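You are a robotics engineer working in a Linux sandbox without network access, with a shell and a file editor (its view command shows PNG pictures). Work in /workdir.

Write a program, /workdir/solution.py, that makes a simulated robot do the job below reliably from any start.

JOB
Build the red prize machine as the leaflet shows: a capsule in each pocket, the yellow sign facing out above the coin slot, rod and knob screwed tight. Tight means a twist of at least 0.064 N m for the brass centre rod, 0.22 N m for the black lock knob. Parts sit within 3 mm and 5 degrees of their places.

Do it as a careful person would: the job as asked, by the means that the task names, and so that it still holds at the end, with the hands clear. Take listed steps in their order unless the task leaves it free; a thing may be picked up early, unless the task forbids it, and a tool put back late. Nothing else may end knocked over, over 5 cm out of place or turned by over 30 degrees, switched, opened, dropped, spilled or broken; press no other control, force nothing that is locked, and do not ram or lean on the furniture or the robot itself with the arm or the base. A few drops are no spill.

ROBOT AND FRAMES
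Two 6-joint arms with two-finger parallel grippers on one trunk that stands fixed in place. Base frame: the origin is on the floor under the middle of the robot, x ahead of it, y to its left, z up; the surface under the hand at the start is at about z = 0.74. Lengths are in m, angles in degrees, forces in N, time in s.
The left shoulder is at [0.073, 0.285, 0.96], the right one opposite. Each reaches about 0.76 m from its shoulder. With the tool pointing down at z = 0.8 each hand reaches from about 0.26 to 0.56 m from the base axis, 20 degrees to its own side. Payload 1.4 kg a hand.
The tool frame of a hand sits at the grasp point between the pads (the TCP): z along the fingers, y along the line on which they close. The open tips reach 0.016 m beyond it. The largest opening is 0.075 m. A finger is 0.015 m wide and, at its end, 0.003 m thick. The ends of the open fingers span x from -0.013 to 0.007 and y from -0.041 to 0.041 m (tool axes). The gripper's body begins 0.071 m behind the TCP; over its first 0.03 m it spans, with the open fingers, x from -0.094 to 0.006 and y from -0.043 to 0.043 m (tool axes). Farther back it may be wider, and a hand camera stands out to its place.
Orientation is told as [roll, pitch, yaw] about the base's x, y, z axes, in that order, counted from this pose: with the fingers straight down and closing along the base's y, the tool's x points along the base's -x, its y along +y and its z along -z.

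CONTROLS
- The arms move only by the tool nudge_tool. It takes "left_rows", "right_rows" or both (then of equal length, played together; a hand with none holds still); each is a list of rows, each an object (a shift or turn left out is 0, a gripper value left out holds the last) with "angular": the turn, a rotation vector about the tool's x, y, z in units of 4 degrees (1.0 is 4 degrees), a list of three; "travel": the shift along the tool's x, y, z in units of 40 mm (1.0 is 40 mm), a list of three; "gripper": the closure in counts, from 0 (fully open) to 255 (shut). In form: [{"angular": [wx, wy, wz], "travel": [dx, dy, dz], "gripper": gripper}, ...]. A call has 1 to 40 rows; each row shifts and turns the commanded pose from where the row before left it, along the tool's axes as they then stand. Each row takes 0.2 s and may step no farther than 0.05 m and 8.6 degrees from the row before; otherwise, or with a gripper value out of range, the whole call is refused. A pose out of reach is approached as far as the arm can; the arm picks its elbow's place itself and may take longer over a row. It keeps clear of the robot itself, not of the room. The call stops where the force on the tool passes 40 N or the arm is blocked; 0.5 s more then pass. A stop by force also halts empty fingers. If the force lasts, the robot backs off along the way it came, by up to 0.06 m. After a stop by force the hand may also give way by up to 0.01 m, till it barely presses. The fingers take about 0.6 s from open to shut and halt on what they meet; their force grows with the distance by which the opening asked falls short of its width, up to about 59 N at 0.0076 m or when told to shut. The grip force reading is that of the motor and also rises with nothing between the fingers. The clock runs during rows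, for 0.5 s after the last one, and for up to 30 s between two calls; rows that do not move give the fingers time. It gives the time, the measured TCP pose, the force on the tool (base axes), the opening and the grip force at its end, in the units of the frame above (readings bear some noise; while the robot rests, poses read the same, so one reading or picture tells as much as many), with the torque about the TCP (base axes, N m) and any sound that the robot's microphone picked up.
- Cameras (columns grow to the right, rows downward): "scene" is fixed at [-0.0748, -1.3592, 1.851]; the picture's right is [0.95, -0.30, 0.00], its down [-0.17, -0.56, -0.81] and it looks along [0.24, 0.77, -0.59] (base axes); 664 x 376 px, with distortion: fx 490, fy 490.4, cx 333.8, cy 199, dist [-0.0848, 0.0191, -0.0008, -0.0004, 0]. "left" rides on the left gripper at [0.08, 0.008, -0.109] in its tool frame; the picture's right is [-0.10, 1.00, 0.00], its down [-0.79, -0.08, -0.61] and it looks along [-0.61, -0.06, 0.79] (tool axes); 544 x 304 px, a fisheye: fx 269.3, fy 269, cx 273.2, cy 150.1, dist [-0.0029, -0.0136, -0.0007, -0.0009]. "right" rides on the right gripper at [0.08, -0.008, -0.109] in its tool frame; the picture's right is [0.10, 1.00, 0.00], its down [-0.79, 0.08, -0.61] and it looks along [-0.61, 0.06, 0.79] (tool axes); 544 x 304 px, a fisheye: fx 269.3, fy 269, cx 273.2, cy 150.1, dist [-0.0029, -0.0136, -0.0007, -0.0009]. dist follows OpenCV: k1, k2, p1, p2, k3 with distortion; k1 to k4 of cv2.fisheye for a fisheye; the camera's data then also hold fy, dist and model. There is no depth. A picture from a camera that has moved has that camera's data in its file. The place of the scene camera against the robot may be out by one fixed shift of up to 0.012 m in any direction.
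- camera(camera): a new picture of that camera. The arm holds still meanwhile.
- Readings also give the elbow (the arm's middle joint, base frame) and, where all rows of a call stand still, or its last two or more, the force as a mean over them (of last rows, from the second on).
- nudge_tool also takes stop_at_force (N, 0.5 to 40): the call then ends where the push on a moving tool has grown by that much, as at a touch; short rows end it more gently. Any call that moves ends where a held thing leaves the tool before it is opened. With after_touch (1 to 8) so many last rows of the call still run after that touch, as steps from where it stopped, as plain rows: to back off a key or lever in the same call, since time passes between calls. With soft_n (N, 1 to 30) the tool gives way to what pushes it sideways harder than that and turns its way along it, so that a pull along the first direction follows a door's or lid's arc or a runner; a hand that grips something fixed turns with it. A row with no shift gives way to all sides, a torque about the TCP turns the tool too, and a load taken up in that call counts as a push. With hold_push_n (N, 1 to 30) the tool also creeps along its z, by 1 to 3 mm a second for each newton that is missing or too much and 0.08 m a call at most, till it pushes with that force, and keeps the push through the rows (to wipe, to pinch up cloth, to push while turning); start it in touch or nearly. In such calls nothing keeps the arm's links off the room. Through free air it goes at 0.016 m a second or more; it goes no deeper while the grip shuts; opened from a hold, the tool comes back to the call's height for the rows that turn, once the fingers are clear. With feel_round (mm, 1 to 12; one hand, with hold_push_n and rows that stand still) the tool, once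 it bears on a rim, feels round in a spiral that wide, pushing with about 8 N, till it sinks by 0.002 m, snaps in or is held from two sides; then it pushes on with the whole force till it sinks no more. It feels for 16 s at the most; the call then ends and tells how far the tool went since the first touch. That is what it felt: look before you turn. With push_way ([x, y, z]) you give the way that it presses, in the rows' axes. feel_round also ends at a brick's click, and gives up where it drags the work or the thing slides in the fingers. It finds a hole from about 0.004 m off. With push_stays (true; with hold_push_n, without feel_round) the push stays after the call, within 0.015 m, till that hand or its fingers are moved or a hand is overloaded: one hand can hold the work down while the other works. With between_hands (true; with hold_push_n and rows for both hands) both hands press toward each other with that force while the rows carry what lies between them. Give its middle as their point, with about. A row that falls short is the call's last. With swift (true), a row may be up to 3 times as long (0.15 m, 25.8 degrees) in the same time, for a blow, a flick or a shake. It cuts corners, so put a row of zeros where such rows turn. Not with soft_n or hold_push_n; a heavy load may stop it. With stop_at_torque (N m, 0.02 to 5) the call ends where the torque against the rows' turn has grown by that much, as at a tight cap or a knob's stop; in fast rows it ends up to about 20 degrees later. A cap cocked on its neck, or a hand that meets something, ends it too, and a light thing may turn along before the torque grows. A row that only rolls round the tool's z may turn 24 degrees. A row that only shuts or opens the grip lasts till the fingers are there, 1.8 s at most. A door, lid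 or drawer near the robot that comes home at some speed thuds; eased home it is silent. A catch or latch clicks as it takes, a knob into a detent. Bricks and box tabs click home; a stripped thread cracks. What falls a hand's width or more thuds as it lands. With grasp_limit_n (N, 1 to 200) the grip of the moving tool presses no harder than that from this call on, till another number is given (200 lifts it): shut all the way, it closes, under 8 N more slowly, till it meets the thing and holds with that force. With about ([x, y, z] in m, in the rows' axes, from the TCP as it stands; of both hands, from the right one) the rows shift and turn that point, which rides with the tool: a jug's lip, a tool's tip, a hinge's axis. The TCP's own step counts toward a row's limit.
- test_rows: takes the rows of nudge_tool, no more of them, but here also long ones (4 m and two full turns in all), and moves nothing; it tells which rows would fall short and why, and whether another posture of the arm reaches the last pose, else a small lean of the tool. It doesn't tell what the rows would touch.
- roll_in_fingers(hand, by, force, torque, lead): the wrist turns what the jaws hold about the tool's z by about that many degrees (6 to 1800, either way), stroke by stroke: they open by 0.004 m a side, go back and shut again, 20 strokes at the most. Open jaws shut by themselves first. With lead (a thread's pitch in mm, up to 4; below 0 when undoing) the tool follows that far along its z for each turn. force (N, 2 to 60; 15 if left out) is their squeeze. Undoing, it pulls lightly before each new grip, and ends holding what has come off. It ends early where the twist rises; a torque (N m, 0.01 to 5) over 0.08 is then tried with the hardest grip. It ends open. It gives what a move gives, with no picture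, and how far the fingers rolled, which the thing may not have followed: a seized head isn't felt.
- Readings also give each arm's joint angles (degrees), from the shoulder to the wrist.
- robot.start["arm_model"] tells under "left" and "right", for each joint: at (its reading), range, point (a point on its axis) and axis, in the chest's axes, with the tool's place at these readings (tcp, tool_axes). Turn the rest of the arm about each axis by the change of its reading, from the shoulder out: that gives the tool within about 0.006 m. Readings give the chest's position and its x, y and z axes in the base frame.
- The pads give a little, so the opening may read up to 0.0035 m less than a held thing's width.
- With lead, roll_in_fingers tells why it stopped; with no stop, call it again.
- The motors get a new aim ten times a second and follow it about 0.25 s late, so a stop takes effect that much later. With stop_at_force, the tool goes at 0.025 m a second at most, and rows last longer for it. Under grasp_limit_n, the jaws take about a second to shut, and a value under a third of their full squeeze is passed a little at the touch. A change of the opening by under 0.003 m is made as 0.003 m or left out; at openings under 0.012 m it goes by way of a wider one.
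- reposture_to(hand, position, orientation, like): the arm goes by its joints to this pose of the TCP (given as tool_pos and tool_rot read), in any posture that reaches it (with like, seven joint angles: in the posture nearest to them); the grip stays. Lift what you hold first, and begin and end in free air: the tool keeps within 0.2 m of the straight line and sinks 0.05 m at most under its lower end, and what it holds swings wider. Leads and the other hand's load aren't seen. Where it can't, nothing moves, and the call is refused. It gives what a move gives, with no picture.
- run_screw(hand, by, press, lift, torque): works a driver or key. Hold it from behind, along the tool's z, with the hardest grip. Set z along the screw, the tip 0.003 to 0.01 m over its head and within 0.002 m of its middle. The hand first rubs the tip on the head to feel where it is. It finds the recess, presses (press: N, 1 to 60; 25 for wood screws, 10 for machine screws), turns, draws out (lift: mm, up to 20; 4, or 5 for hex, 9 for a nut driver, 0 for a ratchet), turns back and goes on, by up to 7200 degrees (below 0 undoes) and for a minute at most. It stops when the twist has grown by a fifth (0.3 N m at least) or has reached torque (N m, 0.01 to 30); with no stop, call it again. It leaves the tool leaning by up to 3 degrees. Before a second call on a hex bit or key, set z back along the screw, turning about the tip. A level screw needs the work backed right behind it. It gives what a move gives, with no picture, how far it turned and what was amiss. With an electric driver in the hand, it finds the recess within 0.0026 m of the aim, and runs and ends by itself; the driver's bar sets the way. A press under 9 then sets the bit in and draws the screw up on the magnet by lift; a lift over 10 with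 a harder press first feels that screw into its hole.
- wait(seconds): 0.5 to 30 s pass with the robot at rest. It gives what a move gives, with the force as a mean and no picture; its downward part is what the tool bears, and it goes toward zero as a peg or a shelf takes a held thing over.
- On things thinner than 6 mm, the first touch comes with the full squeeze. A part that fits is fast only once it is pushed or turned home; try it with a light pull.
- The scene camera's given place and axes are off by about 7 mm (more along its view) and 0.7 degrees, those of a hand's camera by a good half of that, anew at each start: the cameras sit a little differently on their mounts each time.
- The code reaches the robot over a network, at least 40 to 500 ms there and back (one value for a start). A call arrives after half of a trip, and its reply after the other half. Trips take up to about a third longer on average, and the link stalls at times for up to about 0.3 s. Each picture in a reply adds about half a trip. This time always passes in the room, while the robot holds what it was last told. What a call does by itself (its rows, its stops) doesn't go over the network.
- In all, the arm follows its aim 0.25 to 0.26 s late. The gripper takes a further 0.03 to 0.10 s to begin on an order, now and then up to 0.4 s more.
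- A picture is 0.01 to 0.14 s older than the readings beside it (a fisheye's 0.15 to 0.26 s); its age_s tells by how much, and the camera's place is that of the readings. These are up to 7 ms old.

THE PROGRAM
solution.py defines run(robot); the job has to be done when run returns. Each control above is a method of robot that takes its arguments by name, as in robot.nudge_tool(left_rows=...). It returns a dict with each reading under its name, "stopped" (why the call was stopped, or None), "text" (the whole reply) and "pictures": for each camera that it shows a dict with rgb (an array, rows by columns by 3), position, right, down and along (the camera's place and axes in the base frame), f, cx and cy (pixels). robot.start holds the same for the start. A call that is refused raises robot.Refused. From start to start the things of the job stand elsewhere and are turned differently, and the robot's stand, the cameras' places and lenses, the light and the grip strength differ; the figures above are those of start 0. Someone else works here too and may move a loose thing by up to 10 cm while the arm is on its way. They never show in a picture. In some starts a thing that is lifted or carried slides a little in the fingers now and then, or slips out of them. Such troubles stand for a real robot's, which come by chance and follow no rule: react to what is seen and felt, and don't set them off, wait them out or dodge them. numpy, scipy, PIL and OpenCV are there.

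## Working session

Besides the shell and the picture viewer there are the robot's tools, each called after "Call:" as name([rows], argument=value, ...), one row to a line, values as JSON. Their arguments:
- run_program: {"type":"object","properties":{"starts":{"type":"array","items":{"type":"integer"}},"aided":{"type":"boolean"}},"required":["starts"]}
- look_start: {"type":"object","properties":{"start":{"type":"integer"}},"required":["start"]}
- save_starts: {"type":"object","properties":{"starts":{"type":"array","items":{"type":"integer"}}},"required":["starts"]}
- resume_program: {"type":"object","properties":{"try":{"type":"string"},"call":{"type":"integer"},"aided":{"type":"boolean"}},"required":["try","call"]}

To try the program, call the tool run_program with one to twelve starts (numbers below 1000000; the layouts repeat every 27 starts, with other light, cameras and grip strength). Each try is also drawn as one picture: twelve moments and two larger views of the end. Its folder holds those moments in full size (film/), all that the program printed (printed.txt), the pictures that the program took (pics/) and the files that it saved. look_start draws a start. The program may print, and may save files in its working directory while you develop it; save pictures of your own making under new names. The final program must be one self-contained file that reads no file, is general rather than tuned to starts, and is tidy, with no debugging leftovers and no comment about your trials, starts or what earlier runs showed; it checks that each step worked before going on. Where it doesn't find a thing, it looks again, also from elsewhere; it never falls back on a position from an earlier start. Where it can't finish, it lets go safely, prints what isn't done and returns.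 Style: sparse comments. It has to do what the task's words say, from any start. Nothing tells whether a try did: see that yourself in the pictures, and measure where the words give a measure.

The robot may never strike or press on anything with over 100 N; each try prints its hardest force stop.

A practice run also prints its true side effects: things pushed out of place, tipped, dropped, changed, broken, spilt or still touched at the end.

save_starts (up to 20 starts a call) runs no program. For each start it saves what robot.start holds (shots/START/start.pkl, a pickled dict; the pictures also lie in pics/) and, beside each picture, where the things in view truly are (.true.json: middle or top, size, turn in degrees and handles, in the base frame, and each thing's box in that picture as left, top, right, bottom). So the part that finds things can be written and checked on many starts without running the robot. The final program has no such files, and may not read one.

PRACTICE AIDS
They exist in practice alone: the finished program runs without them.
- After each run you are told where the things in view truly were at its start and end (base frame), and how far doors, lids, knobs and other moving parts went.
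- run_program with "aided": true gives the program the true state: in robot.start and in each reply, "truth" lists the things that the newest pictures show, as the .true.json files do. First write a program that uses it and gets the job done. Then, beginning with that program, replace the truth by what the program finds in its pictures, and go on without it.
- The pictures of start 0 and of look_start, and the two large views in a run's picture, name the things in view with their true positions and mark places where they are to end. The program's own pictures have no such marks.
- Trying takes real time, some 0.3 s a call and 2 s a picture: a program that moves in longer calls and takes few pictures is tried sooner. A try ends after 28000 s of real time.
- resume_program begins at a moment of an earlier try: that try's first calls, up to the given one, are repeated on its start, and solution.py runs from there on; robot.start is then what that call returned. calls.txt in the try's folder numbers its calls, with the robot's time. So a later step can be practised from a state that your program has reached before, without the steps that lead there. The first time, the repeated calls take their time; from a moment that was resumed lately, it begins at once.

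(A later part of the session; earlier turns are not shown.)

```bash
cd /workdir; cat src/c_vis.py; cat dev/build.py; cat dev/exlib.py
```

```text
# ---------------------------------------------------------------- shapes

def line(a, b, step=0.004):
    """Edge samples: rows of a point and the edge's direction."""
    a, b = np.array(a, float), np.array(b, float)
    n = max(2, round(np.linalg.norm(b - a) / step))
    along = (np.arange(n)[:, None] + 1) / (n + 1)
    return np.hstack([a + (b - a) * along, np.tile(unit(b - a), (n, 1))])


def outline(corners, step=0.004):
    return np.vstack([line(a, b, step) for a, b in zip(corners, corners[1:] + corners[:1])])


def rectangle(hx, hy, z, step=0.004, x=0.0, y=0.0):
    return outline([(x - hx, y - hy, z), (x + hx, y - hy, z), (x + hx, y + hy, z), (x - hx, y + hy, z)], step)


def uprights(hx, hy, z0, z1, step=0.004):
    return np.vstack([line((x, y, z0), (x, y, z1), step) for x in (-hx, hx) for y in (-hy, hy)])


def circle(radius, z, step=0.003, x=0.0, y=0.0):
    a = np.linspace(0, 2 * math.pi, max(8, round(2 * math.pi * radius / step)), endpoint=False)
    return np.c_[x + radius * np.cos(a), y + radius * np.sin(a), z + 0 * a, -np.sin(a), np.cos(a), 0 * a]


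class Box:
    def __init__(self, hx, hy, z0, z1, x=0.0, y=0.0, clear=False):
        self.centre = np.array([x, y, (z0 + z1) / 2])
        self.half = np.array([hx, hy, (z1 - z0) / 2])
        self.clear = clear

    def distance(self, points):
        d = np.abs(points - self.centre) - self.half
        return np.linalg.norm(np.maximum(d, 0), axis=-1) + np.minimum(d.max(-1), 0)

    def hides(self, eye, points, grow):
        d = points - eye
        d[np.abs(d) < 1e-9] = 1e-9
        a, b = (self.centre - self.half - grow - eye) / d, (self.centre + self.half + grow - eye) / d
        near, far = np.minimum(a, b).max(1), np.maximum(a, b).min(1)
        return (near < far) & (near < 1) & (far > 0)

    def contour(self, eye):
        return np.zeros((0, 6))


class Cylinder:
    def __init__(self, radius, z0, z1, sides=True):
        self.radius, self.z0, self.z1, self.sides, self.clear = radius, z0, z1, sides, False

    def distance(self, points):
        d = np.stack([np.hypot(points[..., 0], points[..., 1]) - self.radius,
                      np.maximum(self.z0 - points[..., 2], points[..., 2] - self.z1)], -1)
        return np.linalg.norm(np.maximum(d, 0), axis=-1) + np.minimum(d.max(-1), 0)

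    def hides(self, eye, points, grow):
        d = points - eye
        d[np.abs(d) < 1e-9] = 1e-9
        a, b = (d[:, :2] ** 2).sum(1), d[:, :2] @ eye[:2]
        disc = b * b - a * (eye[:2] @ eye[:2] - (self.radius + grow) ** 2)
        root = np.sqrt(np.maximum(disc, 0))
        low, high = (self.z0 - grow - eye[2]) / d[:, 2], (self.z1 + grow - eye[2]) / d[:, 2]
        near = np.maximum((-b - root) / a, np.minimum(low, high))
        far = np.minimum((-b + root) / a, np.maximum(low, high))
        return (disc > 0) & (near < far) & (near < 1) & (far > 0)

    def contour(self, eye):
        """The two lines along which the cylinder's side shows against what lies behind it."""
        away = math.hypot(eye[0], eye[1])
        if not self.sides:
            return np.zeros((0, 6))
        half = math.acos(min(1.0, self.radius / (away + 1e-9)))
        ends = [self.radius * np.array([math.cos(a), math.sin(a)])
                for a in math.atan2(eye[1], eye[0]) + np.array([-half, half])]
        return np.vstack([line((*e, self.z0), (*e, self.z1), 0.003) for e in ends])


class Shape:
    def __init__(self, edges, solids):
        self.edges, self.solids = np.vstack(edges), solids
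        self.middle = (self.edges[:, :3].min(0) + self.edges[:, :3].max(0)) / 2
        self.size = np.linalg.norm(self.edges[:, :3] - self.middle, axis=1).max()


class Body:
    def __init__(self, name, shape, pose=None):
        self.name, self.shape, self.pose = name, shape, pose

    @property
    def pos(self):
        return self.pose[:3, 3]

    @property
    def middle(self):
        return apply(self.pose, self.shape.middle)

    def distance(self, points):
        local = apply(inverse(self.pose), points)
        return np.min([solid.distance(local) for solid in self.shape.solids], axis=0)

    def hides(self, eye, points, grow):
        back = inverse(self.pose)
        eye, points = apply(back, eye), apply(back, points)
        hidden = np.zeros(len(points), bool)
        for solid in self.shape.solids:
            if not solid.clear:
                hidden |= solid.hides(eye, points, grow)
        return hidden


# ---------------------------------------------------------------- pictures

class View:
    """A picture with its camera. Hand pictures also know the arm and what it hides."""

    def __init__(self, picture):
        self.rgb = picture["rgb"]
        self.image = cv2.GaussianBlur(self.rgb.astype(np.float32), (0, 0), 0.6)
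        u, _, v = np.linalg.svd(np.array([picture["right"], picture["down"], picture["along"]]).T)
        self.pose = frame(u @ v, picture["position"])
        self.focal = np.array([picture["f"], picture["fy"]])
        self.centre = np.array([picture["cx"], picture["cy"]])
        self.dist = np.array(picture["dist"])
        self.fisheye = picture["model"] == "fisheye"
        self.blind = np.zeros(self.rgb.shape[:2], np.uint8)
        self.blobs = np.zeros((0, 4))
        self.arm = self.joints = None

    @property
    def eye(self):
        return self.pose[:3, 3]

    def pixels(self, local):
        r = np.hypot(local[..., 0], local[..., 1]) + 1e-12
        k = self.dist
        if self.fisheye:
            t = np.minimum(np.arctan2(r, local[..., 2]), 1.5)
            bent = t * (1 + t * t * (k[0] + t * t * (k[1] + t * t * (k[2] + t * t * k[3]))))
        else:
            t = np.minimum(r / np.maximum(local[..., 2], 1e-6), 1.5)
            bent = t * (1 + t * t * (k[0] + t * t * k[1]))
        return local[..., :2] * (bent / r)[..., None] * self.focal + self.centre

    def project(self, points):
        return self.pixels((points - self.eye) @ self.pose[:3, :3])

    def shows(self, uv):
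        rows, cols = self.blind.shape
        u, v = np.round(uv[..., 0]).astype(int), np.round(uv[..., 1]).astype(int)
        inside = (u > 2) & (u < cols - 3) & (v > 2) & (v < rows - 3)
        return inside & (self.blind[v.clip(0, rows - 1), u.clip(0, cols - 1)] == 0)

    def sees(self, points, bodies=(), own=None):
        seen = self.shows(self.project(points))
        rays = points - self.eye
        depth = np.linalg.norm(rays, axis=1)
        if len(self.blobs):
            offsets = self.blobs[:, :3] - self.eye
            along = (rays / depth[:, None]) @ offsets.T
            miss = (offsets ** 2).sum(1) - along ** 2
            seen &= ~((miss < self.blobs[:, 3] ** 2) & (along > 0) & (along < depth[:, None])).any(1)
        for body in bodies:
            offset = body.middle - self.eye
            if (offset @ offset - (rays @ offset / depth) ** 2).min() < (body.shape.size + 0.03) ** 2:
                seen &= ~body.hides(self.eye, points, -0.0003)
        if own is not None:
            seen &= ~own.hides(self.eye, points, -0.0003)
        return seen

    def colours(self, uv, image=None):
        grid = uv.reshape(-1, uv.shape[-2], 2).astype(np.float32)
        out = cv2.remap(self.image if image is None else image, grid, None, cv2.INTER_CUBIC,
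                        borderMode=cv2.BORDER_REPLICATE)
        return out.reshape(uv.shape[:-1] + out.shape[2:])


class Trace:
    """A body's visible edge samples in a view, each with the picture's contrast across it."""
    STEP = 0.5

    def __init__(self, view, body, others):
        self.view, self.body = view, body
        eye = apply(inverse(body.pose), view.eye)
        samples = np.vstack([body.shape.edges] + [s.contour(eye) for s in body.shape.solids])
        points, tangents = apply(body.pose, samples[:, :3]), samples[:, 3:] @ body.pose[:3, :3].T
        uv = view.project(points)
        run = view.project(points + 1e-4 * tangents) - uv
        scale = 1e-4 * view.focal[0] / np.linalg.norm(points - view.eye, axis=1)
        keep = view.sees(points, [b for b in others if b is not body], body)
        keep &= np.linalg.norm(run, axis=1) > 0.15 * scale
        self.local, self.points, self.uv, self.run = samples[keep, :3], points[keep], uv[keep], unit(run[keep])
        self.normal = self.run[:, ::-1] * [1, -1]
        self.count = int(keep.sum())
        self.slope = np.stack([((view.project(self.points + 1e-5 * axis) - self.uv) * self.normal).sum(1)
                               for axis in np.eye(3)], 1) / 1e-5

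    def motion(self, centre):
        """Pixels across each edge for a twist of the body about centre."""
        return np.hstack([self.slope, np.cross(self.points - centre, self.slope)])

    def scan(self, reach):
        offsets = np.arange(-reach - 1, reach + 1) * self.STEP
        offsets = np.r_[offsets, offsets[-1] + self.STEP]
        middle = self.uv[:, None] + offsets[None, :, None] * self.normal[:, None]
        before, on, after = (self.view.colours(middle + a * self.run[:, None]) for a in (-1, 0, 1))
        mean = (before + on + after) / 3
        across = np.linalg.norm(mean[:, 2:] - mean[:, :-2], axis=-1)
        lengthwise = np.linalg.norm(after - before, axis=-1)[:, 1:-1] / 2
        contrast = np.maximum(across - lengthwise, 0) / (1.5 + 0.015 * mean[:, 1:-1].mean(-1))
        a, b, c = across[:, :-2], across[:, 1:-1], across[:, 2:]
        self.peaks = np.zeros(across.shape, np.float32)
        self.peaks[:, 1:-1] = (b >= a) & (b > c)
        self.peaks *= contrast ** 2 / (contrast ** 2 + 4) * self.view.shows(middle[:, 1:-1])
        self.places = np.tile(offsets[1:-1], (self.count, 1))
        self.places[:, 1:-1] += np.clip(0.5 * (a - c) / np.minimum(a - 2 * b + c, -1e-6), -1, 1) * self.STEP


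def sift(peaks, motion, rng, draws=600):
    """Cross-entropy search for the unit-normal step that lays most samples on edges."""
    count, dof = motion.shape
    reach = peaks.shape[1] // 2
    rows = np.arange(count)[:, None] * peaks.shape[1]
    mean, root = np.zeros(dof), np.eye(dof)
    motion = (motion / Trace.STEP).astype(np.float32)
    for _ in range(14):
        blur = max(1.2, 0.3 * float(np.sqrt(((motion @ root) ** 2).sum(1).mean())))
        kernel = np.exp(-0.5 * (np.arange(-int(3 * blur), int(3 * blur) + 1) / blur) ** 2)
        field = 1 - np.exp(-1.5 * cv2.filter2D(peaks, -1, kernel[None], borderType=cv2.BORDER_CONSTANT))
        field[:, [0, -1]] = 0
        steps = mean + rng.standard_normal((draws, dof)) @ root.T
        index = (motion @ steps.T.astype(np.float32) + reach + 0.5).clip(0, 2 * reach).astype(np.int32)
        score = field.ravel()[rows + index].sum(0) - 0.4 * (steps ** 2).sum(1)
        best = steps[np.argsort(-score)[:draws // 12]]
        mean = best.mean(0)
        root = np.linalg.cholesky(0.8 * np.cov(best.T).reshape(dof, dof) + 0.2 * root @ root.T)
        if blur == 1.2 and np.sqrt(((motion @ root) ** 2).sum(1).mean()) < 1.5:
            break
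    return mean


def pull(peaks, places, moved, width):
    """For each sample: how far its edge is, and how surely it has one."""
    gap = places - moved[:, None]
    weight = peaks * np.exp(-0.5 * (gap / width) ** 2)
    total = weight.sum(1)
    return (weight * gap).sum(1) / (total + 1e-9), total / (total + 0.15)


class Fit:
    """Moves cameras and bodies, each within its one-sigma twists, till the edges match.

    free maps a view or a body to its twists about its eye or middle. Bodies that are
    seen but not free stand still and so hold the cameras."""
    NOISE = 0.9

    def __init__(self, views, bodies, free, others=(), seed=0):
        self.views, self.bodies = views, bodies
        self.others = list(dict.fromkeys(list(bodies) + list(others)))
        self.items = {}
        dof = 0
        for item, twists in free.items():
            twists = twists[:, np.abs(twists).sum(0) > 0]
            if twists.shape[1] > 6:
                twists = np.linalg.cholesky(twists @ twists.T)
            centre = (item.eye if isinstance(item, View) else item.middle).copy()
            self.items[item] = (slice(dof, dof + twists.shape[1]), twists, centre, item.pose.copy())
            dof += twists.shape[1]
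        self.state = np.zeros(dof)
        self.cov = np.eye(dof)
        self.traces = []
        rng = np.random.default_rng(seed)
        for search in (True, False):
            self.round(rng if search else None)

    def round(self, rng):
        self.traces = [t for t in (Trace(v, b, self.others) for v in self.views for b in self.bodies) if t.count > 2]
        if not self.traces:
            return
        motion = np.vstack([self.motion(trace) for trace in self.traces])
        reach = 8 if rng is None else int(np.clip(3 * np.linalg.norm(motion, axis=1).max() + 2, 4, 45) / Trace.STEP)
        for trace in self.traces:
            trace.scan(reach)
        peaks, places = (np.vstack([getattr(t, name) for t in self.traces]) for name in ("peaks", "places"))
        step = np.zeros(len(self.state))
        if rng is not None and len(step):
            some = slice(None, None, 1 + len(peaks) // 500)
            step = sift(peaks[some], motion[some], rng)
        for width in (1.2, 0.9, 0.7, 0.6, 0.5, 0.5):
            gap, sure = pull(peaks, places, motion @ step, width)
            weighted = motion.T * sure / self.NOISE ** 2
            self.cov = np.linalg.inv(weighted @ motion + np.eye(len(step)))
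            step = step + self.cov @ (weighted @ gap - self.state - step)
        self.state += step
        for item, (span, twists, centre, start) in self.items.items():
            item.pose = nudged(start, twists @ self.state[span], centre)
        ends = np.cumsum([t.count for t in self.traces])[:-1]
        for trace, s, g in zip(self.traces, np.split(sure, ends), np.split(gap, ends)):
            trace.sure, trace.gap = s, g

    def motion(self, trace):
        rows = np.zeros((trace.count, len(self.state)))
        for item, sign in ((trace.body, 1), (trace.view, -1)):
            if item in self.items:
                span, twists, centre, _ = self.items[item]
                rows[:, span] = sign * trace.motion(centre + (twists @ self.state[span])[:3]) @ twists
        return rows

    def support(self, body, view=None):
        """The share of the body's visible samples that lie on an edge, and how many these are."""
        sure = [t.sure for t in self.traces if t.body is body and view in (None, t.view)]
        sure = np.concatenate(sure) if sure else np.zeros(1)
        return float(sure.mean() / 0.85), float(sure.sum() / 0.85)

    def undo(self):
        for item, (_, _, _, start) in self.items.items():
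            item.pose = start
import glob,sys
def source(extra=()):
    return ''.join(open(f).read() for f in sorted(glob.glob('/workdir/src/[a-z]_*.py')))+''.join('\n\n'+open(f).read() for f in extra)
if __name__=='__main__':
    open('/workdir/solution.py','w').write(source(sys.argv[1:]))
    open('/workdir/dev/core.py','w').write(source())
import numpy as np, math, pickle
from scipy.spatial.transform import Rotation as Rot
def rodr(a,t):
    K=np.array([[0,-a[2],a[1]],[a[2],0,-a[0]],[-a[1],a[0],0]])
    return np.eye(3)+math.sin(t)*K+(1-math.cos(t))*K@K
class Kin:
    def __init__(s,start,h):
        m=start['arm_model'][h]; idx=[i for i in range(7) if m['range'][i][0]<m['range'][i][1]]
        s.idx=idx
        c=np.array(start['chest position']); 
        s.q0=np.radians(m['at'])[idx]; s.lim=np.radians(m['range'])[idx]
        s.pt=np.array(m['point'])[idx]+c; s.ax=np.array(m['axis'])[idx]; s.ax/=np.linalg.norm(s.ax,axis=1)[:,None]
        s.p0=np.array(m['tcp'])+c; u,_,v=np.linalg.svd(np.array(m['tool_axes']).T); s.R0=u@v
    def fk(s,q,jac=False):
        R=np.eye(3);t=np.zeros(3);A=[];P=[]
        for i in range(6):
            A.append(R@s.ax[i]);P.append(R@s.pt[i]+t)
            Ri=rodr(s.ax[i],q[i]-s.q0[i]); t=t+R@(s.pt[i]-Ri@s.pt[i]); R=R@Ri
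        p=R@s.p0+t;Rt=R@s.R0
        if not jac: return p,Rt
        A=np.array(A);P=np.array(P)
        return p,Rt,np.vstack([np.cross(A,p-P).T,A.T]),P
    def ik(s,p,R,q,it=40):
        q=q.copy()
        for _ in range(it):
            pc,Rc,J,_=s.fk(q,True)
            e=np.r_[p-pc,Rot.from_matrix(R@Rc.T).as_rotvec()]
            if np.abs(e).max()<1e-5: return q
            d=J.T@np.linalg.solve(J@J.T+1e-5*np.eye(6),e)
            q+=d*min(1,0.4/np.abs(d).max())
        return None
    def margin(s,q): return -99 if q is None else np.degrees(np.minimum(q-s.lim[:,0],s.lim[:,1]-q).min())
R0=np.diag([-1.,1,-1])
def rpy(r,p,y): return Rot.from_euler('xyz',[r,p,y],degrees=True).as_matrix()@R0
def torpy(R): return Rot.from_matrix(R@R0).as_euler('xyz',degrees=True)
class X:
    def __init__(s,robot):
        s.r=robot; s.last=robot.start; s.log=[('start',dict(robot.start))]
        st=dict(robot.start)
        if 'arm_model' not in st: st['arm_model']=ARM
        s.k={h:Kin(st,h) for h in('left','right')}
        s.cmd={h:s.pose(h) for h in('left','right')}
    def pose(s,h): return np.array(s.last[h+'_tool_pos']),rpy(*s.last[h+'_tool_rot'])
    def q(s,h): return np.radians(s.last[h+'_joint angles'])[s.k[h].idx]
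    def rec(s,tag,rep):
        s.last=rep; s.log.append((tag,dict(rep))); return rep
    def solve(s,h,p,R):
        k=s.k[h]
        for q0 in (s.q(h),np.radians([0,20,90,60,90,0]),np.radians([0,50,50,40,90,0])):
            q=k.ik(np.array(p,float),R,q0)
            if q is not None:
                q=(q+np.pi)%(2*np.pi)-np.pi
                if k.margin(q)>2: return q
    def torows(s,h,poses,grip=None):
        p0,Ra=s.cmd[h]; out=[]
        for p,R in poses:
            row={'travel':(Ra.T@(p-p0)/0.04).tolist(),'angular':(np.degrees(Rot.from_matrix(Ra.T@R).as_rotvec())/4).tolist()}
            if grip is not None: row['gripper']=grip
            out.append(row); p0,Ra=p,R
        return out
    def play(s,h,poses,grip=None,quiet=False,**kw):
        for i in range(0,len(poses),40):
            rep=s.rec('go',s.r.nudge_tool(**{h+'_rows':s.torows(h,poses[i:i+40],grip)},**kw))
            s.cmd[h]=poses[i:i+40][-1]; s.log[-1][1]['cmd']=(h,)+s.cmd[h]
            ex=[l for l in rep['text'].split('\n') if not l.startswith(('left_','right_','chest','time','left joints','right joints'))]
            bad=rep['stopped'] or any('out of reach' in l for l in ex)
            if bad: break
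        p,R=poses[-1]; pm,Rm=s.pose(h)
        if not quiet or ex: print(h[0],p.round(3),'e',((pm-p)*1000).round(1),np.degrees(Rot.from_matrix(Rm@R.T).as_rotvec()).round(1),'F',rep[h+'_contact_force'],'w',rep[h+'_gripper_width'],ex or '')
        if bad: s.cmd[h]=s.pose(h)
        return rep
    def line(s,h,p,R=None,step=0.03,ang=7,**kw):
        p=np.array(p,float); p0,Ra=s.cmd[h]
        if R is None: R=Ra
        w=Rot.from_matrix(Ra.T@R).as_rotvec()
        n=max(1,math.ceil(np.linalg.norm(p-p0)/step),math.ceil(np.degrees(np.linalg.norm(w))/ang))
        return s.play(h,[(p0+(p-p0)*i/n,Ra@Rot.from_rotvec(w*i/n).as_matrix()) for i in range(1,n+1)],**kw)
    def go(s,h,p,R,**kw):
        k=s.k[h]; q1=s.solve(h,p,R)
        if q1 is None: print('no ik',h,np.round(p,3),torpy(R).round()); return None
        q0=k.ik(*s.cmd[h],s.q(h))
        for n in range(1,200):
            ps=[k.fk(q0+(q1-q0)*i/n) for i in range(n+1)]
            if all(np.linalg.norm(a[0]-b[0])<0.035 and Rot.from_matrix(a[1].T@b[1]).magnitude()<0.135 for a,b in zip(ps,ps[1:])): break
        return s.play(h,ps[1:],**kw)
    def grip(s,h,g,**kw): return s.play(h,[s.cmd[h]],grip=g,**kw)
    def pic(s,c,tag='pic'):
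        rep=s.r.camera(camera=c)
        d=dict(s.last); d.update(rep); s.log.append((tag+':'+c,d)); return rep
    def save(s): pickle.dump(s.log,open('log.pkl','wb'))
def look(h,target,dist,az,el):
    sg=1 if h=='left' else -1
    cp=np.array([0.08,0.008*sg,-0.109])
    v=np.array([math.cos(math.radians(az))*math.cos(math.radians(el)),math.sin(math.radians(az))*math.cos(math.radians(el)),-math.sin(math.radians(el))])
    R=rpy(0,-(90-el-20),az)
    c=np.array(target)-dist*v
    return c-R@cp,R
ARM={'left': {'at': [47.49, 24.44, 0.0, 70.47, 84.65, 90.34, 47.29], 'range': [[-148.0, 173.0], [-88.0, 118.0], [0.0, 0.0], [2.0, 175.0], [-88.0, 88.0], [2.0, 178.0], [-118.0, 118.0]], 'point': [[0.06, 0.3, -0.0409], [0.0735, 0.2852, 0.0], [0.0735, 0.2852, 0.0], [0.1473, 0.2047, 0.2403], [0.3157, 0.021, 0.2791], [0.3428, -0.0085, 0.2055], [0.3165, 0.0205, 0.1699]], 'axis': [[0.0, 0.0, -1.0], [0.7371, 0.6758, 0.0], [0.0, 0.0, 0.0], [0.7371, 0.6758, 0.0], [0.7371, 0.6758, 0.0], [0.6757, -0.7371, 0.0077], [-0.0097, 0.0016, 1.0]], 'slides': [False, False, False, False, False, False, False], 'tcp': [0.2738, 0.0205, 0.0384], 'tool_axes': [[-0.9999, 0.0035, -0.0097], [0.0035, 1.0, -0.0016], [0.0097, -0.0016, -1.0]]}, 'right': {'at': [5.01, -1.0, 0.0, 101.59, 79.66, 89.78, 5.06], 'range': [[-148.0, 173.0], [-88.0, 118.0], [0.0, 0.0], [2.0, 175.0], [-88.0, 88.0], [2.0, 178.0], [-118.0, 118.0]], 'point': [[0.06, -0.3, -0.0409], [0.0799, -0.2982, 0.0], [0.0799, -0.2982, 0.0], [0.0753, -0.2986, 0.264], [0.3262, -0.2766, 0.2779], [0.3653, -0.2732, 0.2037], [0.3258, -0.2766, 0.1686]], 'axis': [[0.0, 0.0, 1.0], [-0.0874, 0.9962, 0.0], [0.0, 0.0, 0.0], [-0.0874, 0.9962, 0.0], [-0.0874, 0.9962, 0.0], [-0.9962, -0.0874, 0.0043], [-0.0046, 0.0034, -1.0]], 'slides': [False, False, False, False, False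, False, False], 'tcp': [0.2812, -0.2761, 0.0378], 'tool_axes': [[-1.0, 0.0009, 0.0046], [0.0009, 1.0, 0.0034], [-0.0046, 0.0034, -1.0]]}}
```

```bash
cd /workdir; cat dev/t1.py dev/t2.py dev/vis0.py dev/lm.py dev/mont.py dev/e3.py dev/e4.py; cat shots/0/pics/*scene.true.json 2>/dev/null | head -60; ls shots/0 shots/0/*
```

```text
from core import *
import pickle,time
import vis0
from mont import mont
np.set_printoptions(suppress=True,linewidth=170,precision=2)
from exlib import rpy
BASE=Shape([rectangle(.07,.07,.092),rectangle(.07,.07,0.002,.006),uprights(.07,.07,0,.092,.006),rectangle(.0112,.0112,.102,.003),circle(.004,.102)]+[rectangle(.0077,.0077,.092,.003,x,y) for x in(-.057,.057) for y in(-.057,.057)],[Box(.07,.07,0,.092),Box(.011,.011,.092,.102),Box(.034,.002,.002,.087,y=-.072),Box(.025,.011,.04,.07,y=-.081)])
def views(run,tag,arms):
    out=[]
    for t,r in pickle.load(open(run+'/log.pkl','rb')):
        if t.startswith(tag+':'):
            h=t.split(':')[1]; v=View(r['pictures'][h]); v.arm=arms[h]; v.blind=vis0.gripmask(h); v.read=v.pose.copy()
            v.arm.note_mount(inverse(frame(rpy(*r[h+'_tool_rot']),r[h+'_tool_pos']))@v.pose); v.rep=r; out.append(v)
    for v in out: v.joints=v.arm.backward(v.read@inverse(v.arm.mount)); v.pose=v.arm.tool(v.joints)@v.arm.lens()
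    return out
def sight(t):
    back=inverse(t.body.pose); M=t.motion(t.body.middle); W=M.T*t.sure/0.9**2
    cov=np.linalg.inv(W@M+np.diag([1e2]*3+[1.]*3))
    P=t.view.arm.play(t.view.joints,t.body.middle)
    return dict(arm=t.view.arm,q=t.view.joints,rel=inverse(t.view.pose)@t.body.pose,W=np.linalg.cholesky(np.linalg.inv(cov+P@P.T)).T,mid=t.body.shape.middle)
def calibrate(S,arms,body):
    al=list(arms.values())
    def res(x):
        B=yawed(x[2],(x[0],x[1],TABLE)); r=[]
        for s in S:
            c=x[3+15*al.index(s['arm']):][:15]
            r.append(s['W']@twist_between(B,s['arm'].tool(s['q'],c)@s['arm'].lens(c)@s['rel'],apply(B,s['mid'])))
        return np.array(r)
    x=np.r_[body.pos[:2],heading(body.pose),al[0].cal,al[1].cal]; x0=np.r_[x[:3],CAL_MEAN,CAL_MEAN]; sg=np.r_[1,1,1,CAL_SIGMA,CAL_SIGMA]
    for it in range(4):
        r=res(x); w=np.repeat(1/(1+(r**2).sum(1)/12),6); r=r.ravel(); J=np.array([(res(x+1e-6*u).ravel()-r)/1e-6 for u in np.eye(33)]).T
        H=(J.T*w)@J+np.diag(sg**-2.); x-=np.linalg.solve(H,(J.T*w)@r+(x-x0)/sg**2)
    al[0].cal=x[3:18];al[1].cal=x[18:]; body.pose=yawed(x[2],(x[0],x[1],TABLE))
    return res(x),np.sqrt(np.diag(np.linalg.inv(H)))
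if __name__=='__main__':
  for s,(cx,cy,yaw) in {0:(0.36,-0.057,-20),7:(0.438,0.042,-172),14:(0.408,-0.048,-91)}.items():
    arms={h:Arm(h) for h in HANDS}; V=views(f'../runs/006_start{s}','cal',arms)
    b=Body('base',BASE,yawed(yaw*DEG,(cx,cy,.74))@shift(y=0.011)); t0=time.time(); T0=b.pose.copy()
    for rnd in range(2):
        S=[];sup=[]
        for v in V:
            v.pose=v.arm.tool(v.joints)@v.arm.lens()
            f=Fit([v],[b],{v:spread(5,5,5,3,3,3) if rnd==0 else 2*v.arm.play(v.joints,v.eye)})
            if rnd==0: f=Fit([v],[b],{v:spread(3,3,3,1,1,1)})
            sup.append(f.support(b)[0])
            if sup[-1]>0.6: S.append(sight(f.traces[0]))
        r,sg=calibrate(S,arms,b)
        print(s,len(S),'t',round(time.time()-t0,1),'sup',np.sort(sup)[[0,3,8,36]],'chi',np.sqrt((r**2).mean(0)),'base',twist_between(T0,b.pose)*[1e3,1e3,1e3,57,57,57])
    for a in arms.values(): print(a.cal/np.r_[[DEG]*9,[1e-3]*3,[DEG]*3])
    print(sg[3:18]/np.r_[[DEG]*9,[1e-3]*3,[DEG]*3])
    pickle.dump({h:a.cal for h,a in arms.items()},open(f'cal{s}.pkl','wb'))
from t1 import *
import core
for s,(cx,cy,yaw) in {0:(0.36,-0.057,-20),7:(0.438,0.042,-172),14:(0.408,-0.048,-91)}.items():
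    arms={h:Arm(h) for h in HANDS}; V=views(f'../runs/006_start{s}','cal',arms); C=pickle.load(open(f'cal{s}.pkl','rb'))
    b=Body('base',BASE,yawed(yaw*DEG,(cx,cy,.74))@shift(y=0.011)); T0=b.pose.copy(); S=[]
    for v in V:
        Fit([v],[b],{v:spread(5,5,5,3,3,3)}); Fit([v],[b],{v:spread(3,3,3,1,1,1)}); f=Fit([v],[b],{v:spread(3,3,3,1,1,1)})
        if f.support(b)[0]>0.7: S.append(sight(f.traces[0]))
    for h,a in arms.items():
      for name,mask in [('none',[0]*9),('foot',[1,1,1,0,0,0,0,0,0]),('foot+tilt',[1,1,1,1,1,0,0,0,0]),('links',[0,0,0,0,0,1,1,1,1]),('all',[1]*9)]:
        def res(x):
            core.UPPER_ARM=.264+x[20]; core.FOREARM=.245+x[21]; core.WRIST=.074+x[22]; core.SHOULDER=np.array([.02+x[23],.96])
            return np.array([s_['W']@twist_between(T0,nudged(a.tool(s_['q'],x[:15]),np.r_[x[15:20],0],a.foot+UP*.92)@a.lens(x[:15])@s_['rel'],apply(T0,s_['mid'])) for s_ in S if s_['arm'] is a])
        x0=np.r_[CAL_MEAN,np.zeros(9)]; x=x0.copy(); sg=np.r_[CAL_SIGMA,np.array([.01]*9)*mask+1e-6]
        for it in range(3):
            r=res(x).ravel(); J=np.array([(res(x+1e-6*u).ravel()-r)/1e-6 for u in np.eye(24)]).T
            H=J.T@J+np.diag(sg**-2.); x-=np.linalg.solve(H,J.T@r+(x-x0)/sg**2)
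        print(s,h,name,round((res(x)**2).sum(),1),x[:6]/DEG,x[9:12]*1e3,x[15:18]*1e3,x[18:20]/DEG,x[20:]*1e3); res(x0)
import numpy as np, cv2, math, pickle
from scipy.spatial.transform import Rotation as Rot
def T_(R=np.eye(3),p=(0,0,0)):
    T=np.eye(4);T[:3,:3]=R;T[:3,3]=p;return T
def inv(T): return T_(T[:3,:3].T,-T[:3,:3].T@T[:3,3])
def ex(v): return T_(cv2.Rodrigues(np.array(v[3:6],float))[0],v[:3])
def lg(T): return np.r_[T[:3,3],Rot.from_matrix(T[:3,:3]).as_rotvec()]
def ap(T,P): return np.asarray(P)@T[:3,:3].T+T[:3,3]
def rz(a,p=(0,0,0)): return T_(cv2.Rodrigues(np.array([0,0,math.radians(a)]))[0],p)
class View:
    def __init__(s,pic):
        s.rgb=pic['rgb']; s.im=cv2.GaussianBlur(s.rgb.astype(np.float32),(0,0),0.6)
        u,_,v=np.linalg.svd(np.array([pic['right'],pic['down'],pic['along']]).T)
        s.T=T_(u@v,pic['position']); s.f=np.array([pic['f'],pic['fy']]); s.c=np.array([pic['cx'],pic['cy']]); s.k=np.array(pic['dist']); s.fish=pic['model']=='fisheye'
    def proj(s,P):
        r=np.hypot(P[...,0],P[...,1])+1e-12; t=np.arctan2(r,P[...,2]); t2=t*t; k=s.k
        d=t*(1+t2*(k[0]+t2*(k[1]+t2*(k[2]+t2*k[3]))))
        return P[...,:2]*(d/r)[...,None]*s.f+s.c
    def ray(s,uv):
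        m=(np.array(uv,float)-s.c)/s.f; d=np.linalg.norm(m,axis=-1)+1e-12; t=d.copy(); k=s.k
        for _ in range(8):
            t2=t*t; t=d/(1+t2*(k[0]+t2*(k[1]+t2*(k[2]+t2*k[3]))))
        return np.concatenate([m*(np.sin(t)/d)[...,None],np.cos(t)[...,None]],-1)
    def sample(s,uv,im=None):
        sh=uv.shape[:-1]; m=uv.reshape(-1,sh[-1],2).astype(np.float32)
        o=cv2.remap(s.im if im is None else im,m[...,0],m[...,1],cv2.INTER_CUBIC,borderMode=cv2.BORDER_REPLICATE)
        return o.reshape(sh+o.shape[2:])
    def search(s,uv,n,L,minc=4):
        o=np.arange(-L-1,L+1.01,0.5); t=n[:,::-1]*[1,-1]
        pr=sum(s.sample(uv[:,None]+o[None,:,None]*n[:,None]+a*t[:,None]) for a in(-1,0,1))/3
        g=np.linalg.norm(pr[:,2:]-pr[:,:-2],axis=-1); o=o[1:-1]
        w=g*np.exp(-0.5*(o/(L*0.8))**2); pk=np.zeros_like(g,bool); pk[:,1:-1]=(g[:,1:-1]>=g[:,2:])&(g[:,1:-1]>g[:,:-2])
        i=np.argmax(w*pk,1).clip(1,len(o)-2); a=np.arange(len(i))
        y0,y1,y2=g[a,i-1],g[a,i],g[a,i+1]
        d=o[i]+0.25*(y0-y2)/np.minimum(y0-2*y1+y2,-1e-6)
        return d,pk[a,i]&(y1>minc),y1
def seg(a,b,n):
    a=np.array(a,float);b=np.array(b,float);t=((np.arange(n)+.5)/n*.84+.08)[:,None]
    return np.hstack([a+(b-a)*t,np.tile((b-a)/np.linalg.norm(b-a),(n,1))])
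def square(cx,cy,z,hx,hy,n):
    c=[(cx-hx,cy-hy,z),(cx+hx,cy-hy,z),(cx+hx,cy+hy,z),(cx-hx,cy+hy,z)]
    return np.vstack([seg(c[i],c[(i+1)%4],n) for i in range(4)])
def circ(cx,cy,z,r,n):
    a=np.arange(n)*2*np.pi/n
    return np.c_[cx+r*np.cos(a),cy+r*np.sin(a),np.full(n,z),-np.sin(a),np.cos(a),0*a]
def hit_box(c,P,lo,hi,eps=3e-4):
    d=P-c; d=np.where(np.abs(d)<1e-9,1e-9,d); a=(np.array(lo)+eps-c)/d; b=(np.array(hi)-eps-c)/d
    t0=np.minimum(a,b).max(1);t1=np.maximum(a,b).min(1)
    return (t0<t1)&(t0<1)&(t1>0)
def hit_cyl(c,P,xy,r,z0,z1,eps=3e-4):
    d=P-c; o=c[:2]-xy; A=(d[:,:2]**2).sum(1)+1e-15; B=d[:,:2]@o; D=B*B-A*(o@o-(r-eps)**2); s=np.sqrt(np.maximum(D,0))
    dz=np.where(np.abs(d[:,2])<1e-9,1e-9,d[:,2]); a=(z0+eps-c[2])/dz;b=(z1-eps-c[2])/dz
    t0=np.maximum((-B-s)/A,np.minimum(a,b));t1=np.minimum((-B+s)/A,np.maximum(a,b))
    return (D>0)&(t0<t1)&(t0<1)&(t1>0)
def gripmask(h):
    m=np.zeros((304,544),np.uint8)
    P=np.array([(92,250),(105,205),(198,112),(212,112),(210,238),(332,238),(333,125),(352,125),(445,245),(420,304),(130,304)])
    if h=='left': P=P*[-1,1]+[546,-4]; P[-2:,1]=304
    cv2.fillPoly(m,[P.astype(np.int32)],1); return cv2.dilate(m,np.ones((7,7),np.uint8))
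def bundle(views,model,x0,sig,camsig=(0.01,0.08),Ls=(12,8,5,3,2,2,1.5),dx0=None,verbose=True):
    """model(x,c)->(samples Nx6, visible) in the object's frame; v.C = camera in the object's frame"""
    x=np.array(x0,float);nx=len(x);nv=len(views); D=np.zeros((nv,6))
    def px(v,x,d):
        C=v.C@ex(d); S,vis=model(x,C[:3,3]); Ci=inv(C); return v.proj(ap(Ci,S[:,:3])),S,vis,Ci
    for L in Ls:
        ob=[]
        for v,d in zip(views,D):
            uv,S,vis,Ci=px(v,x,d); t=v.proj(ap(Ci,S[:,:3]+1e-4*S[:,3:]))-uv; t/=np.linalg.norm(t,axis=1)[:,None]+1e-12; n=t[:,::-1]*[1,-1]
            H,W=v.rgb.shape[:2]; iu=np.round(uv).astype(int)
            vis=vis&(iu[:,0]>3)&(iu[:,0]<W-4)&(iu[:,1]>3)&(iu[:,1]<H-4); vis&=v.mask[iu[:,1].clip(0,H-1),iu[:,0].clip(0,W-1)]==0
            dd,ok,_=v.search(uv,n,L); ob.append((vis&ok,uv+dd[:,None]*n,n)); v.vis=vis
        for it in range(3):
            A=np.diag(np.r_[1/np.array(sig)**2,np.tile(np.repeat(1/np.array(camsig)**2,3),nv)]); b=A@np.r_[x0-x,-D.ravel()]
            for k,(v,(ok,m,n)) in enumerate(zip(views,ob)):
                f=lambda x,d:((px(v,x,d)[0]-m)*n).sum(1)[ok]
                r=f(x,D[k]); e=1e-6
                J=np.array([(f(x+e*u,D[k])-r)/e for u in np.eye(nx)]+[(f(x,D[k]+e*u)-r)/e for u in np.eye(6)]).T
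                w=1/(1+(r/(0.25*L))**2)**2/0.5**2; ii=np.r_[np.arange(nx),nx+6*k+np.arange(6)]
                A[np.ix_(ii,ii)]+=J.T@(J*w[:,None]); b[ii]-=J.T@(w*r); v.r=r; v.m=m[ok]
            s=np.linalg.solve(A,b); x+=s[:nx]; D+=s[nx:].reshape(nv,6)
    for v,d in zip(views,D): v.uv=px(v,x,d)[0]; v.C=v.C@ex(d)
    if verbose: print('fit',[(len(v.r),round(float(np.median(np.abs(v.r))),2)) for v in views])
    return x,np.sqrt(np.diag(np.linalg.inv(A)))[:nx]
def draw(v,sc=3,box=None):
    im=cv2.resize(v.rgb[:,:,::-1],None,fx=sc,fy=sc,interpolation=cv2.INTER_CUBIC)
    for u in v.uv[v.vis]: cv2.circle(im,tuple(int(round(a)) for a in (u+.5)*sc-.5),1,(0,255,0),-1)
    if box: im=im[box[1]*sc:box[3]*sc,box[0]*sc:box[2]*sc]
    return im
def load(run,tag):
    out=[]
    for t,r in pickle.load(open(run+'/log.pkl','rb')):
        if t.startswith(tag+':'):
            h=t.split(':')[1]; v=View(r['pictures'][h]); v.h=h; v.rep=r; v.mask=gripmask(h); out.append(v)
    return out
import sys,pickle,cv2,numpy as np
sys.path.insert(0,'/workdir/dev')
from mont import mont
def pics(run,tag):
    L=pickle.load(open(run+'/log.pkl','rb'))
    return [(t,r) for t,r in L if t.startswith(tag+':')]
if __name__=='__main__':
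    run,tags,cols,sc=sys.argv[1:5]
    ims=[]
    for tag in tags.split(','):
        sel=None
        if '=' in tag: tag,sel=tag.split('='); sel=[int(a) for a in sel.split('+')]
        for i,(t,r) in enumerate(pics(run,tag)):
            if sel is None or i in sel:
                im=r['pictures'][t.split(':')[1]]['rgb'][:,:,::-1].copy(); ims.append(im)
    crop=[int(a) for a in sys.argv[5].split(',')] if len(sys.argv)>5 else None
    mont(ims,'/tmp/a.png',int(cols),float(sc),crop)
import sys,cv2,numpy as np
def mont(files,out,cols=2,scale=1.8,crop=None):
    ims=[]
    for f in files:
        im=cv2.imread(f) if isinstance(f,str) else f
        if crop: im=im[crop[1]:crop[3],crop[0]:crop[2]]
        im=cv2.resize(im,None,fx=scale,fy=scale,interpolation=cv2.INTER_CUBIC)
        if isinstance(f,str): cv2.putText(im,f.split('/')[-1][:-4],(3,14),0,.5,(0,255,255),1)
        ims.append(im)
    H=max(i.shape[0] for i in ims);W=max(i.shape[1] for i in ims)
    ims=[cv2.copyMakeBorder(i,0,H-i.shape[0],0,W-i.shape[1],0) for i in ims]
    while len(ims)%cols: ims.append(np.zeros_like(ims[0]))
    cv2.imwrite(out,np.vstack([np.hstack(ims[i:i+cols]) for i in range(0,len(ims),cols)]))
if __name__=='__main__':
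    mont(sys.argv[4:],sys.argv[1],int(sys.argv[2]),float(sys.argv[3]))
def run(robot):
    x=X(robot)
    def view(h,t,d,az,el,tag,zmin):
        p,R=look(h,t,d,az,el)
        if p[2]<zmin: p[2]=zmin
        if x.solve(h,p,R) is None: print('skip',tag,az,el); return
        c=x.cmd[h]
        if x.solve(h,c[0]+[0,0,0.04],c[1]) is not None and c[0][2]<0.95: x.line(h,c[0]+[0,0,0.04],quiet=True)
        if x.solve(h,p+[0,0,0.04],R) is not None: x.go(h,p+[0,0,0.04],R,quiet=True)
        x.go(h,p,R,quiet=True); x.play(h,[x.cmd[h]],quiet=True); x.pic(h,tag)
    try:
        x.go('left',[0.30,0.40,1.0],rpy(0,0,0))
        h='right'
        B=[0.364,-0.047,0.83]
        for az,el,d in [(0,70,0.18),(40,70,0.2),(70,55,0.22),(70,70,0.17),(110,65,0.22),(-20,70,0.2),(70,88,0.17),(40,60,0.15)]:
            view(h,B,d,az,el,'base',0.87 if az not in(70,110) else 0.91)
        x.go(h,[0.40,-0.1,0.95],rpy(0,-10,30))
        for az,el,d in [(30,60,0.17),(60,55,0.16),(90,65,0.15),(120,65,0.15),(100,45,0.19)]:
            view(h,[0.53,0.053,0.76],d,az,el,'wheel',0.82)
        x.go(h,[0.45,-0.15,0.97],rpy(0,-15,0))
        for az,el,d in [(0,60,0.22),(-28,65,0.2),(30,60,0.2),(62,70,0.2),(-28,50,0.24),(90,70,0.18)]:
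            view(h,[0.55,-0.207,0.80],d,az,el,'pane',0.885)
        x.go(h,[0.38,-0.3,0.97],rpy(0,0,0))
        for y,az,el,d in [(-0.26,0,70,0.17),(-0.3,0,88,0.15),(-0.33,-40,70,0.15),(-0.34,40,70,0.13),(-0.23,60,80,0.15),(-0.3,0,55,0.2)]:
            view(h,[0.311,y,0.86],d,az,el,'post',0.905)
        x.go(h,[0.42,-0.38,0.95],rpy(0,-10,0))
        for az,el,d in [(0,65,0.14),(-40,50,0.15)]:
            view(h,[0.51,-0.39,0.75],d,az,el,'knob',0.80)
        x.go(h,[0.42,-0.38,0.97],rpy(0,-10,0))
        x.go(h,[0.3,-0.35,1.0],rpy(0,0,0))
        h='left'
        for az,el,d in [(0,68,0.2),(-40,68,0.17),(70,70,0.17),(0,50,0.2)]:
            view(h,[0.503,0.358,0.755],d,az,el,'lid',0.81)
        x.go(h,[0.35,0.25,0.95],rpy(0,0,0))
        for az,el,d in [(0,70,0.17),(-40,70,0.15),(20,85,0.15),(-10,55,0.17)]:
            view(h,[0.30,0.2,0.76],d,az,el,'caps',0.81)
        x.go(h,[0.35,0.25,1.0],rpy(0,-10,0))
        # right gripper seen from the left hand
        x.go('left',[0.33,0.18,0.95],rpy(0,-45,-80))
        for yaw,g in [(0,0),(45,0),(90,0),(135,0),(135,255),(90,255),(0,255),(-45,255)]:
            x.go('right',[0.33,-0.06,0.93],rpy(0,0,yaw),grip=g,quiet=True); x.pic('left','grip'); 
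            if yaw==90: x.pic('right','self')
        x.go('left',[0.35,0.25,1.0],rpy(0,-10,0))
        h='right'
        p=np.array([0.35,-0.08,0.95]); R=rpy(0,0,45)
        x.go(h,p,R)
        for ax in range(3):
            for d in [1,2,3,4,6,4,3,2,1,0,-1,-2,-4,0]:
                v=np.zeros(3); v[ax]=d/1000
                x.line(h,p+v,quiet=True); print(ax,d,((x.pose(h)[0]-p)*1000).round(1),(torpy(x.pose(h)[1])-[0,0,45]).round(1))
    finally: x.save()
def run(robot):
    x=X(robot); rng=np.random.default_rng(1)
    th={t['name']:t for t in robot.start['truth']['things']} if isinstance(robot.start['truth'],dict) else {t['name']:t for t in robot.start['truth']}
    B=np.array(th['prize machine base']['centre'])
    park={'left':[0.25,0.45,1.0],'right':[0.25,-0.45,1.0]}
    try:
        for h in park: x.go(h,park[h],rpy(0,0,0),quiet=True)
        for h in park:
            n=0
            while n<36:
                sg=1 if h=='left' else -1
                tgt=B+rng.uniform(-0.06,0.06,3)*[1,1,0]
                c=np.array([rng.uniform(0.17,0.55),sg*rng.uniform(-0.1,0.36),rng.uniform(0.98,1.12)])
                v=tgt-c; d=np.linalg.norm(v)
                az=np.degrees(np.arctan2(v[1],v[0])); el=np.degrees(np.arcsin(-v[2]/d))
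                p,R=look(h,tgt,d,az,el); R2=Rot.from_rotvec(v/d*rng.uniform(-1.2,1.2)).as_matrix()
                p=c+R2@(p-c); R=R2@R
                if p[2]<0.93 or -R[2,2]<0.6 or d>0.42 or p[0]<0.24 or x.solve(h,p,R) is None: continue
                x.go(h,p,R,quiet=True); x.play(h,[x.cmd[h]],quiet=True); x.pic(h,'cal'); n+=1
            if h=='left' and abs(B[0]-0.36)<0.002:
                x.go(h,[0.45,0.15,0.95],rpy(0,-10,-20))
                for az,el,d in [(-28,60,0.17),(-28,45,0.17),(-70,55,0.16),(10,55,0.16),(-28,68,0.15),(-100,55,0.16)]:
                    p,R=look(h,[0.53,0.053,0.76],d,az,el); p[2]=max(p[2],0.81)
                    if x.solve(h,p,R) is None: continue
                    x.go(h,p,R,quiet=True); x.pic(h,'wheel')
                x.go(h,[0.45,0.15,0.97],rpy(0,-10,-20))
            x.go(h,park[h],rpy(0,0,0),quiet=True)
    finally: x.save()
{"time_s": 0.0, "things": [{"name": "prize machine base", "centre": [0.36, -0.057, 0.791], "size": [0.14, 0.162, 0.102], "yaw": -20.0, "tilt": 0, "foot_top_z": [0.74, 0.842], "box": [316, 195, 357, 239]}, {"name": "pocket wheel", "centre": [0.53, 0.053, 0.758], "size": [0.098, 0.098, 0.036], "yaw": -73.0, "tilt": 0, "foot_top_z": [0.74, 0.776], "box": [359, 194, 383, 211]}, {"name": "yellow capsule", "centre": [0.265, 0.257, 0.76], "size": [0.028, 0.028, 0.033], "yaw": -61.0, "tilt": 0, "foot_top_z": [0.744, 0.777], "box": [287, 178, 294, 188]}, {"name": "yellow capsule", "centre": [0.288, 0.216, 0.76], "size": [0.028, 0.028, 0.033], "yaw": -61.0, "tilt": 0, "foot_top_z": [0.744, 0.777], "box": [295, 183, 302, 193]}, {"name": "yellow capsule", "centre": [0.311, 0.175, 0.76], "size": [0.028, 0.028, 0.033], "yaw": -61.0, "tilt": 0, "foot_top_z": [0.744, 0.777], "box": [303, 189, 311, 197]}, {"name": "yellow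 capsule", "centre": [0.334, 0.134, 0.76], "size": [0.028, 0.028, 0.033], "yaw": -61.0, "tilt": 0, "foot_top_z": [0.744, 0.777], "box": [312, 192, 318, 202]}, {"name": "corner post", "centre": [0.311, -0.196, 0.807], "size": [0.014, 0.014, 0.124], "yaw": -90.0, "tilt": 0, "foot_top_z": [0.745, 0.869], "box": [333, 225, 338, 251]}, {"name": "corner post", "centre": [0.311, -0.232, 0.807], "size": [0.014, 0.014, 0.124], "yaw": -90.0, "tilt": 0, "foot_top_z": [0.745, 0.869], "box": [336, 232, 342, 258]}, {"name": "corner post", "centre": [0.311, -0.268, 0.807], "size": [0.014, 0.014, 0.124], "yaw": -90.0, "tilt": 0, "foot_top_z": [0.745, 0.869], "box": [340, 238, 346, 265]}, {"name": "corner post", "centre": [0.311, -0.304, 0.807], "size": [0.014, 0.014, 0.124], "yaw": -90.0, "tilt": 0, "foot_top_z": [0.745, 0.869], "box": [344, 246, 350, 272]}, {"name": "sign pane", "centre": [0.523, -0.191, 0.795], "size": [0.106, 0.003, 0.1], "yaw": -118.0, "tilt": 3, "foot_top_z": [0.745, 0.844], "box": [391, 211, 398, 249]}, {"name": "plain pane", "centre": [0.554, -0.207, 0.795], "size": [0.106, 0.003, 0.1], "yaw": -118.0, "tilt": 3, "foot_top_z": [0.745, 0.844], "box": [401, 211, 409, 250]}, {"name": "plain pane", "centre": [0.586, -0.224, 0.795], "size": [0.106, 0.003, 0.1], "yaw": -118.0, "tilt": 3, "foot_top_z": [0.745, 0.844], "box": [412, 212, 419, 251]}, {"name": "plain pane", "centre": [0.618, -0.241, 0.795], "size": [0.106, 0.003, 0.1], "yaw": -118.0, "tilt": 3, "foot_top_z": [0.745, 0.844], "box": [423, 214, 430, 252]}, {"name": "prize machine lid", "centre": [0.503, 0.358, 0.754], "size": [0.14, 0.14, 0.028], "yaw": -21.0, "tilt": 0, "foot_top_z": [0.74, 0.768], "box": [321, 155, 337, 174]}, {"name": "brass centre rod", "centre": [0.311, -0.34, 0.811], "size": [0.012, 0.012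, 0.133], "yaw": -90.0, "tilt": 0, "foot_top_z": [0.745, 0.878], "box": [348, 252, 352, 279]}]}shots/0/start.pkl

shots/0:
pics
start.pkl

shots/0/pics:
000_left.json
000_left.png
000_left.true.json
000_right.json
000_right.png
000_right.true.json
000_scene.json
000_scene.png
000_scene.true.json
```

View /workdir/start0/pics/000_scene.png

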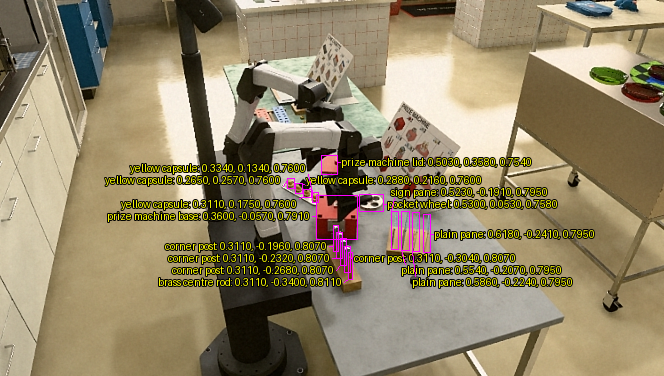

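```bash
cd /workdir; export OPENBLAS_NUM_THREADS=1; python3 dev/lm.py runs/005_start0 base=0+3+6+7 2 1.7; cp /tmp/a.png /tmp/a1.png; python3 dev/lm.py runs/005_start0 post 2 1.7; cp /tmp/a.png /tmp/a2.png;  python3 dev/lm.py runs/005_start0 pane 2 1.7; cp /tmp/a.png /tmp/a3.png
```

```text
(no output)
```

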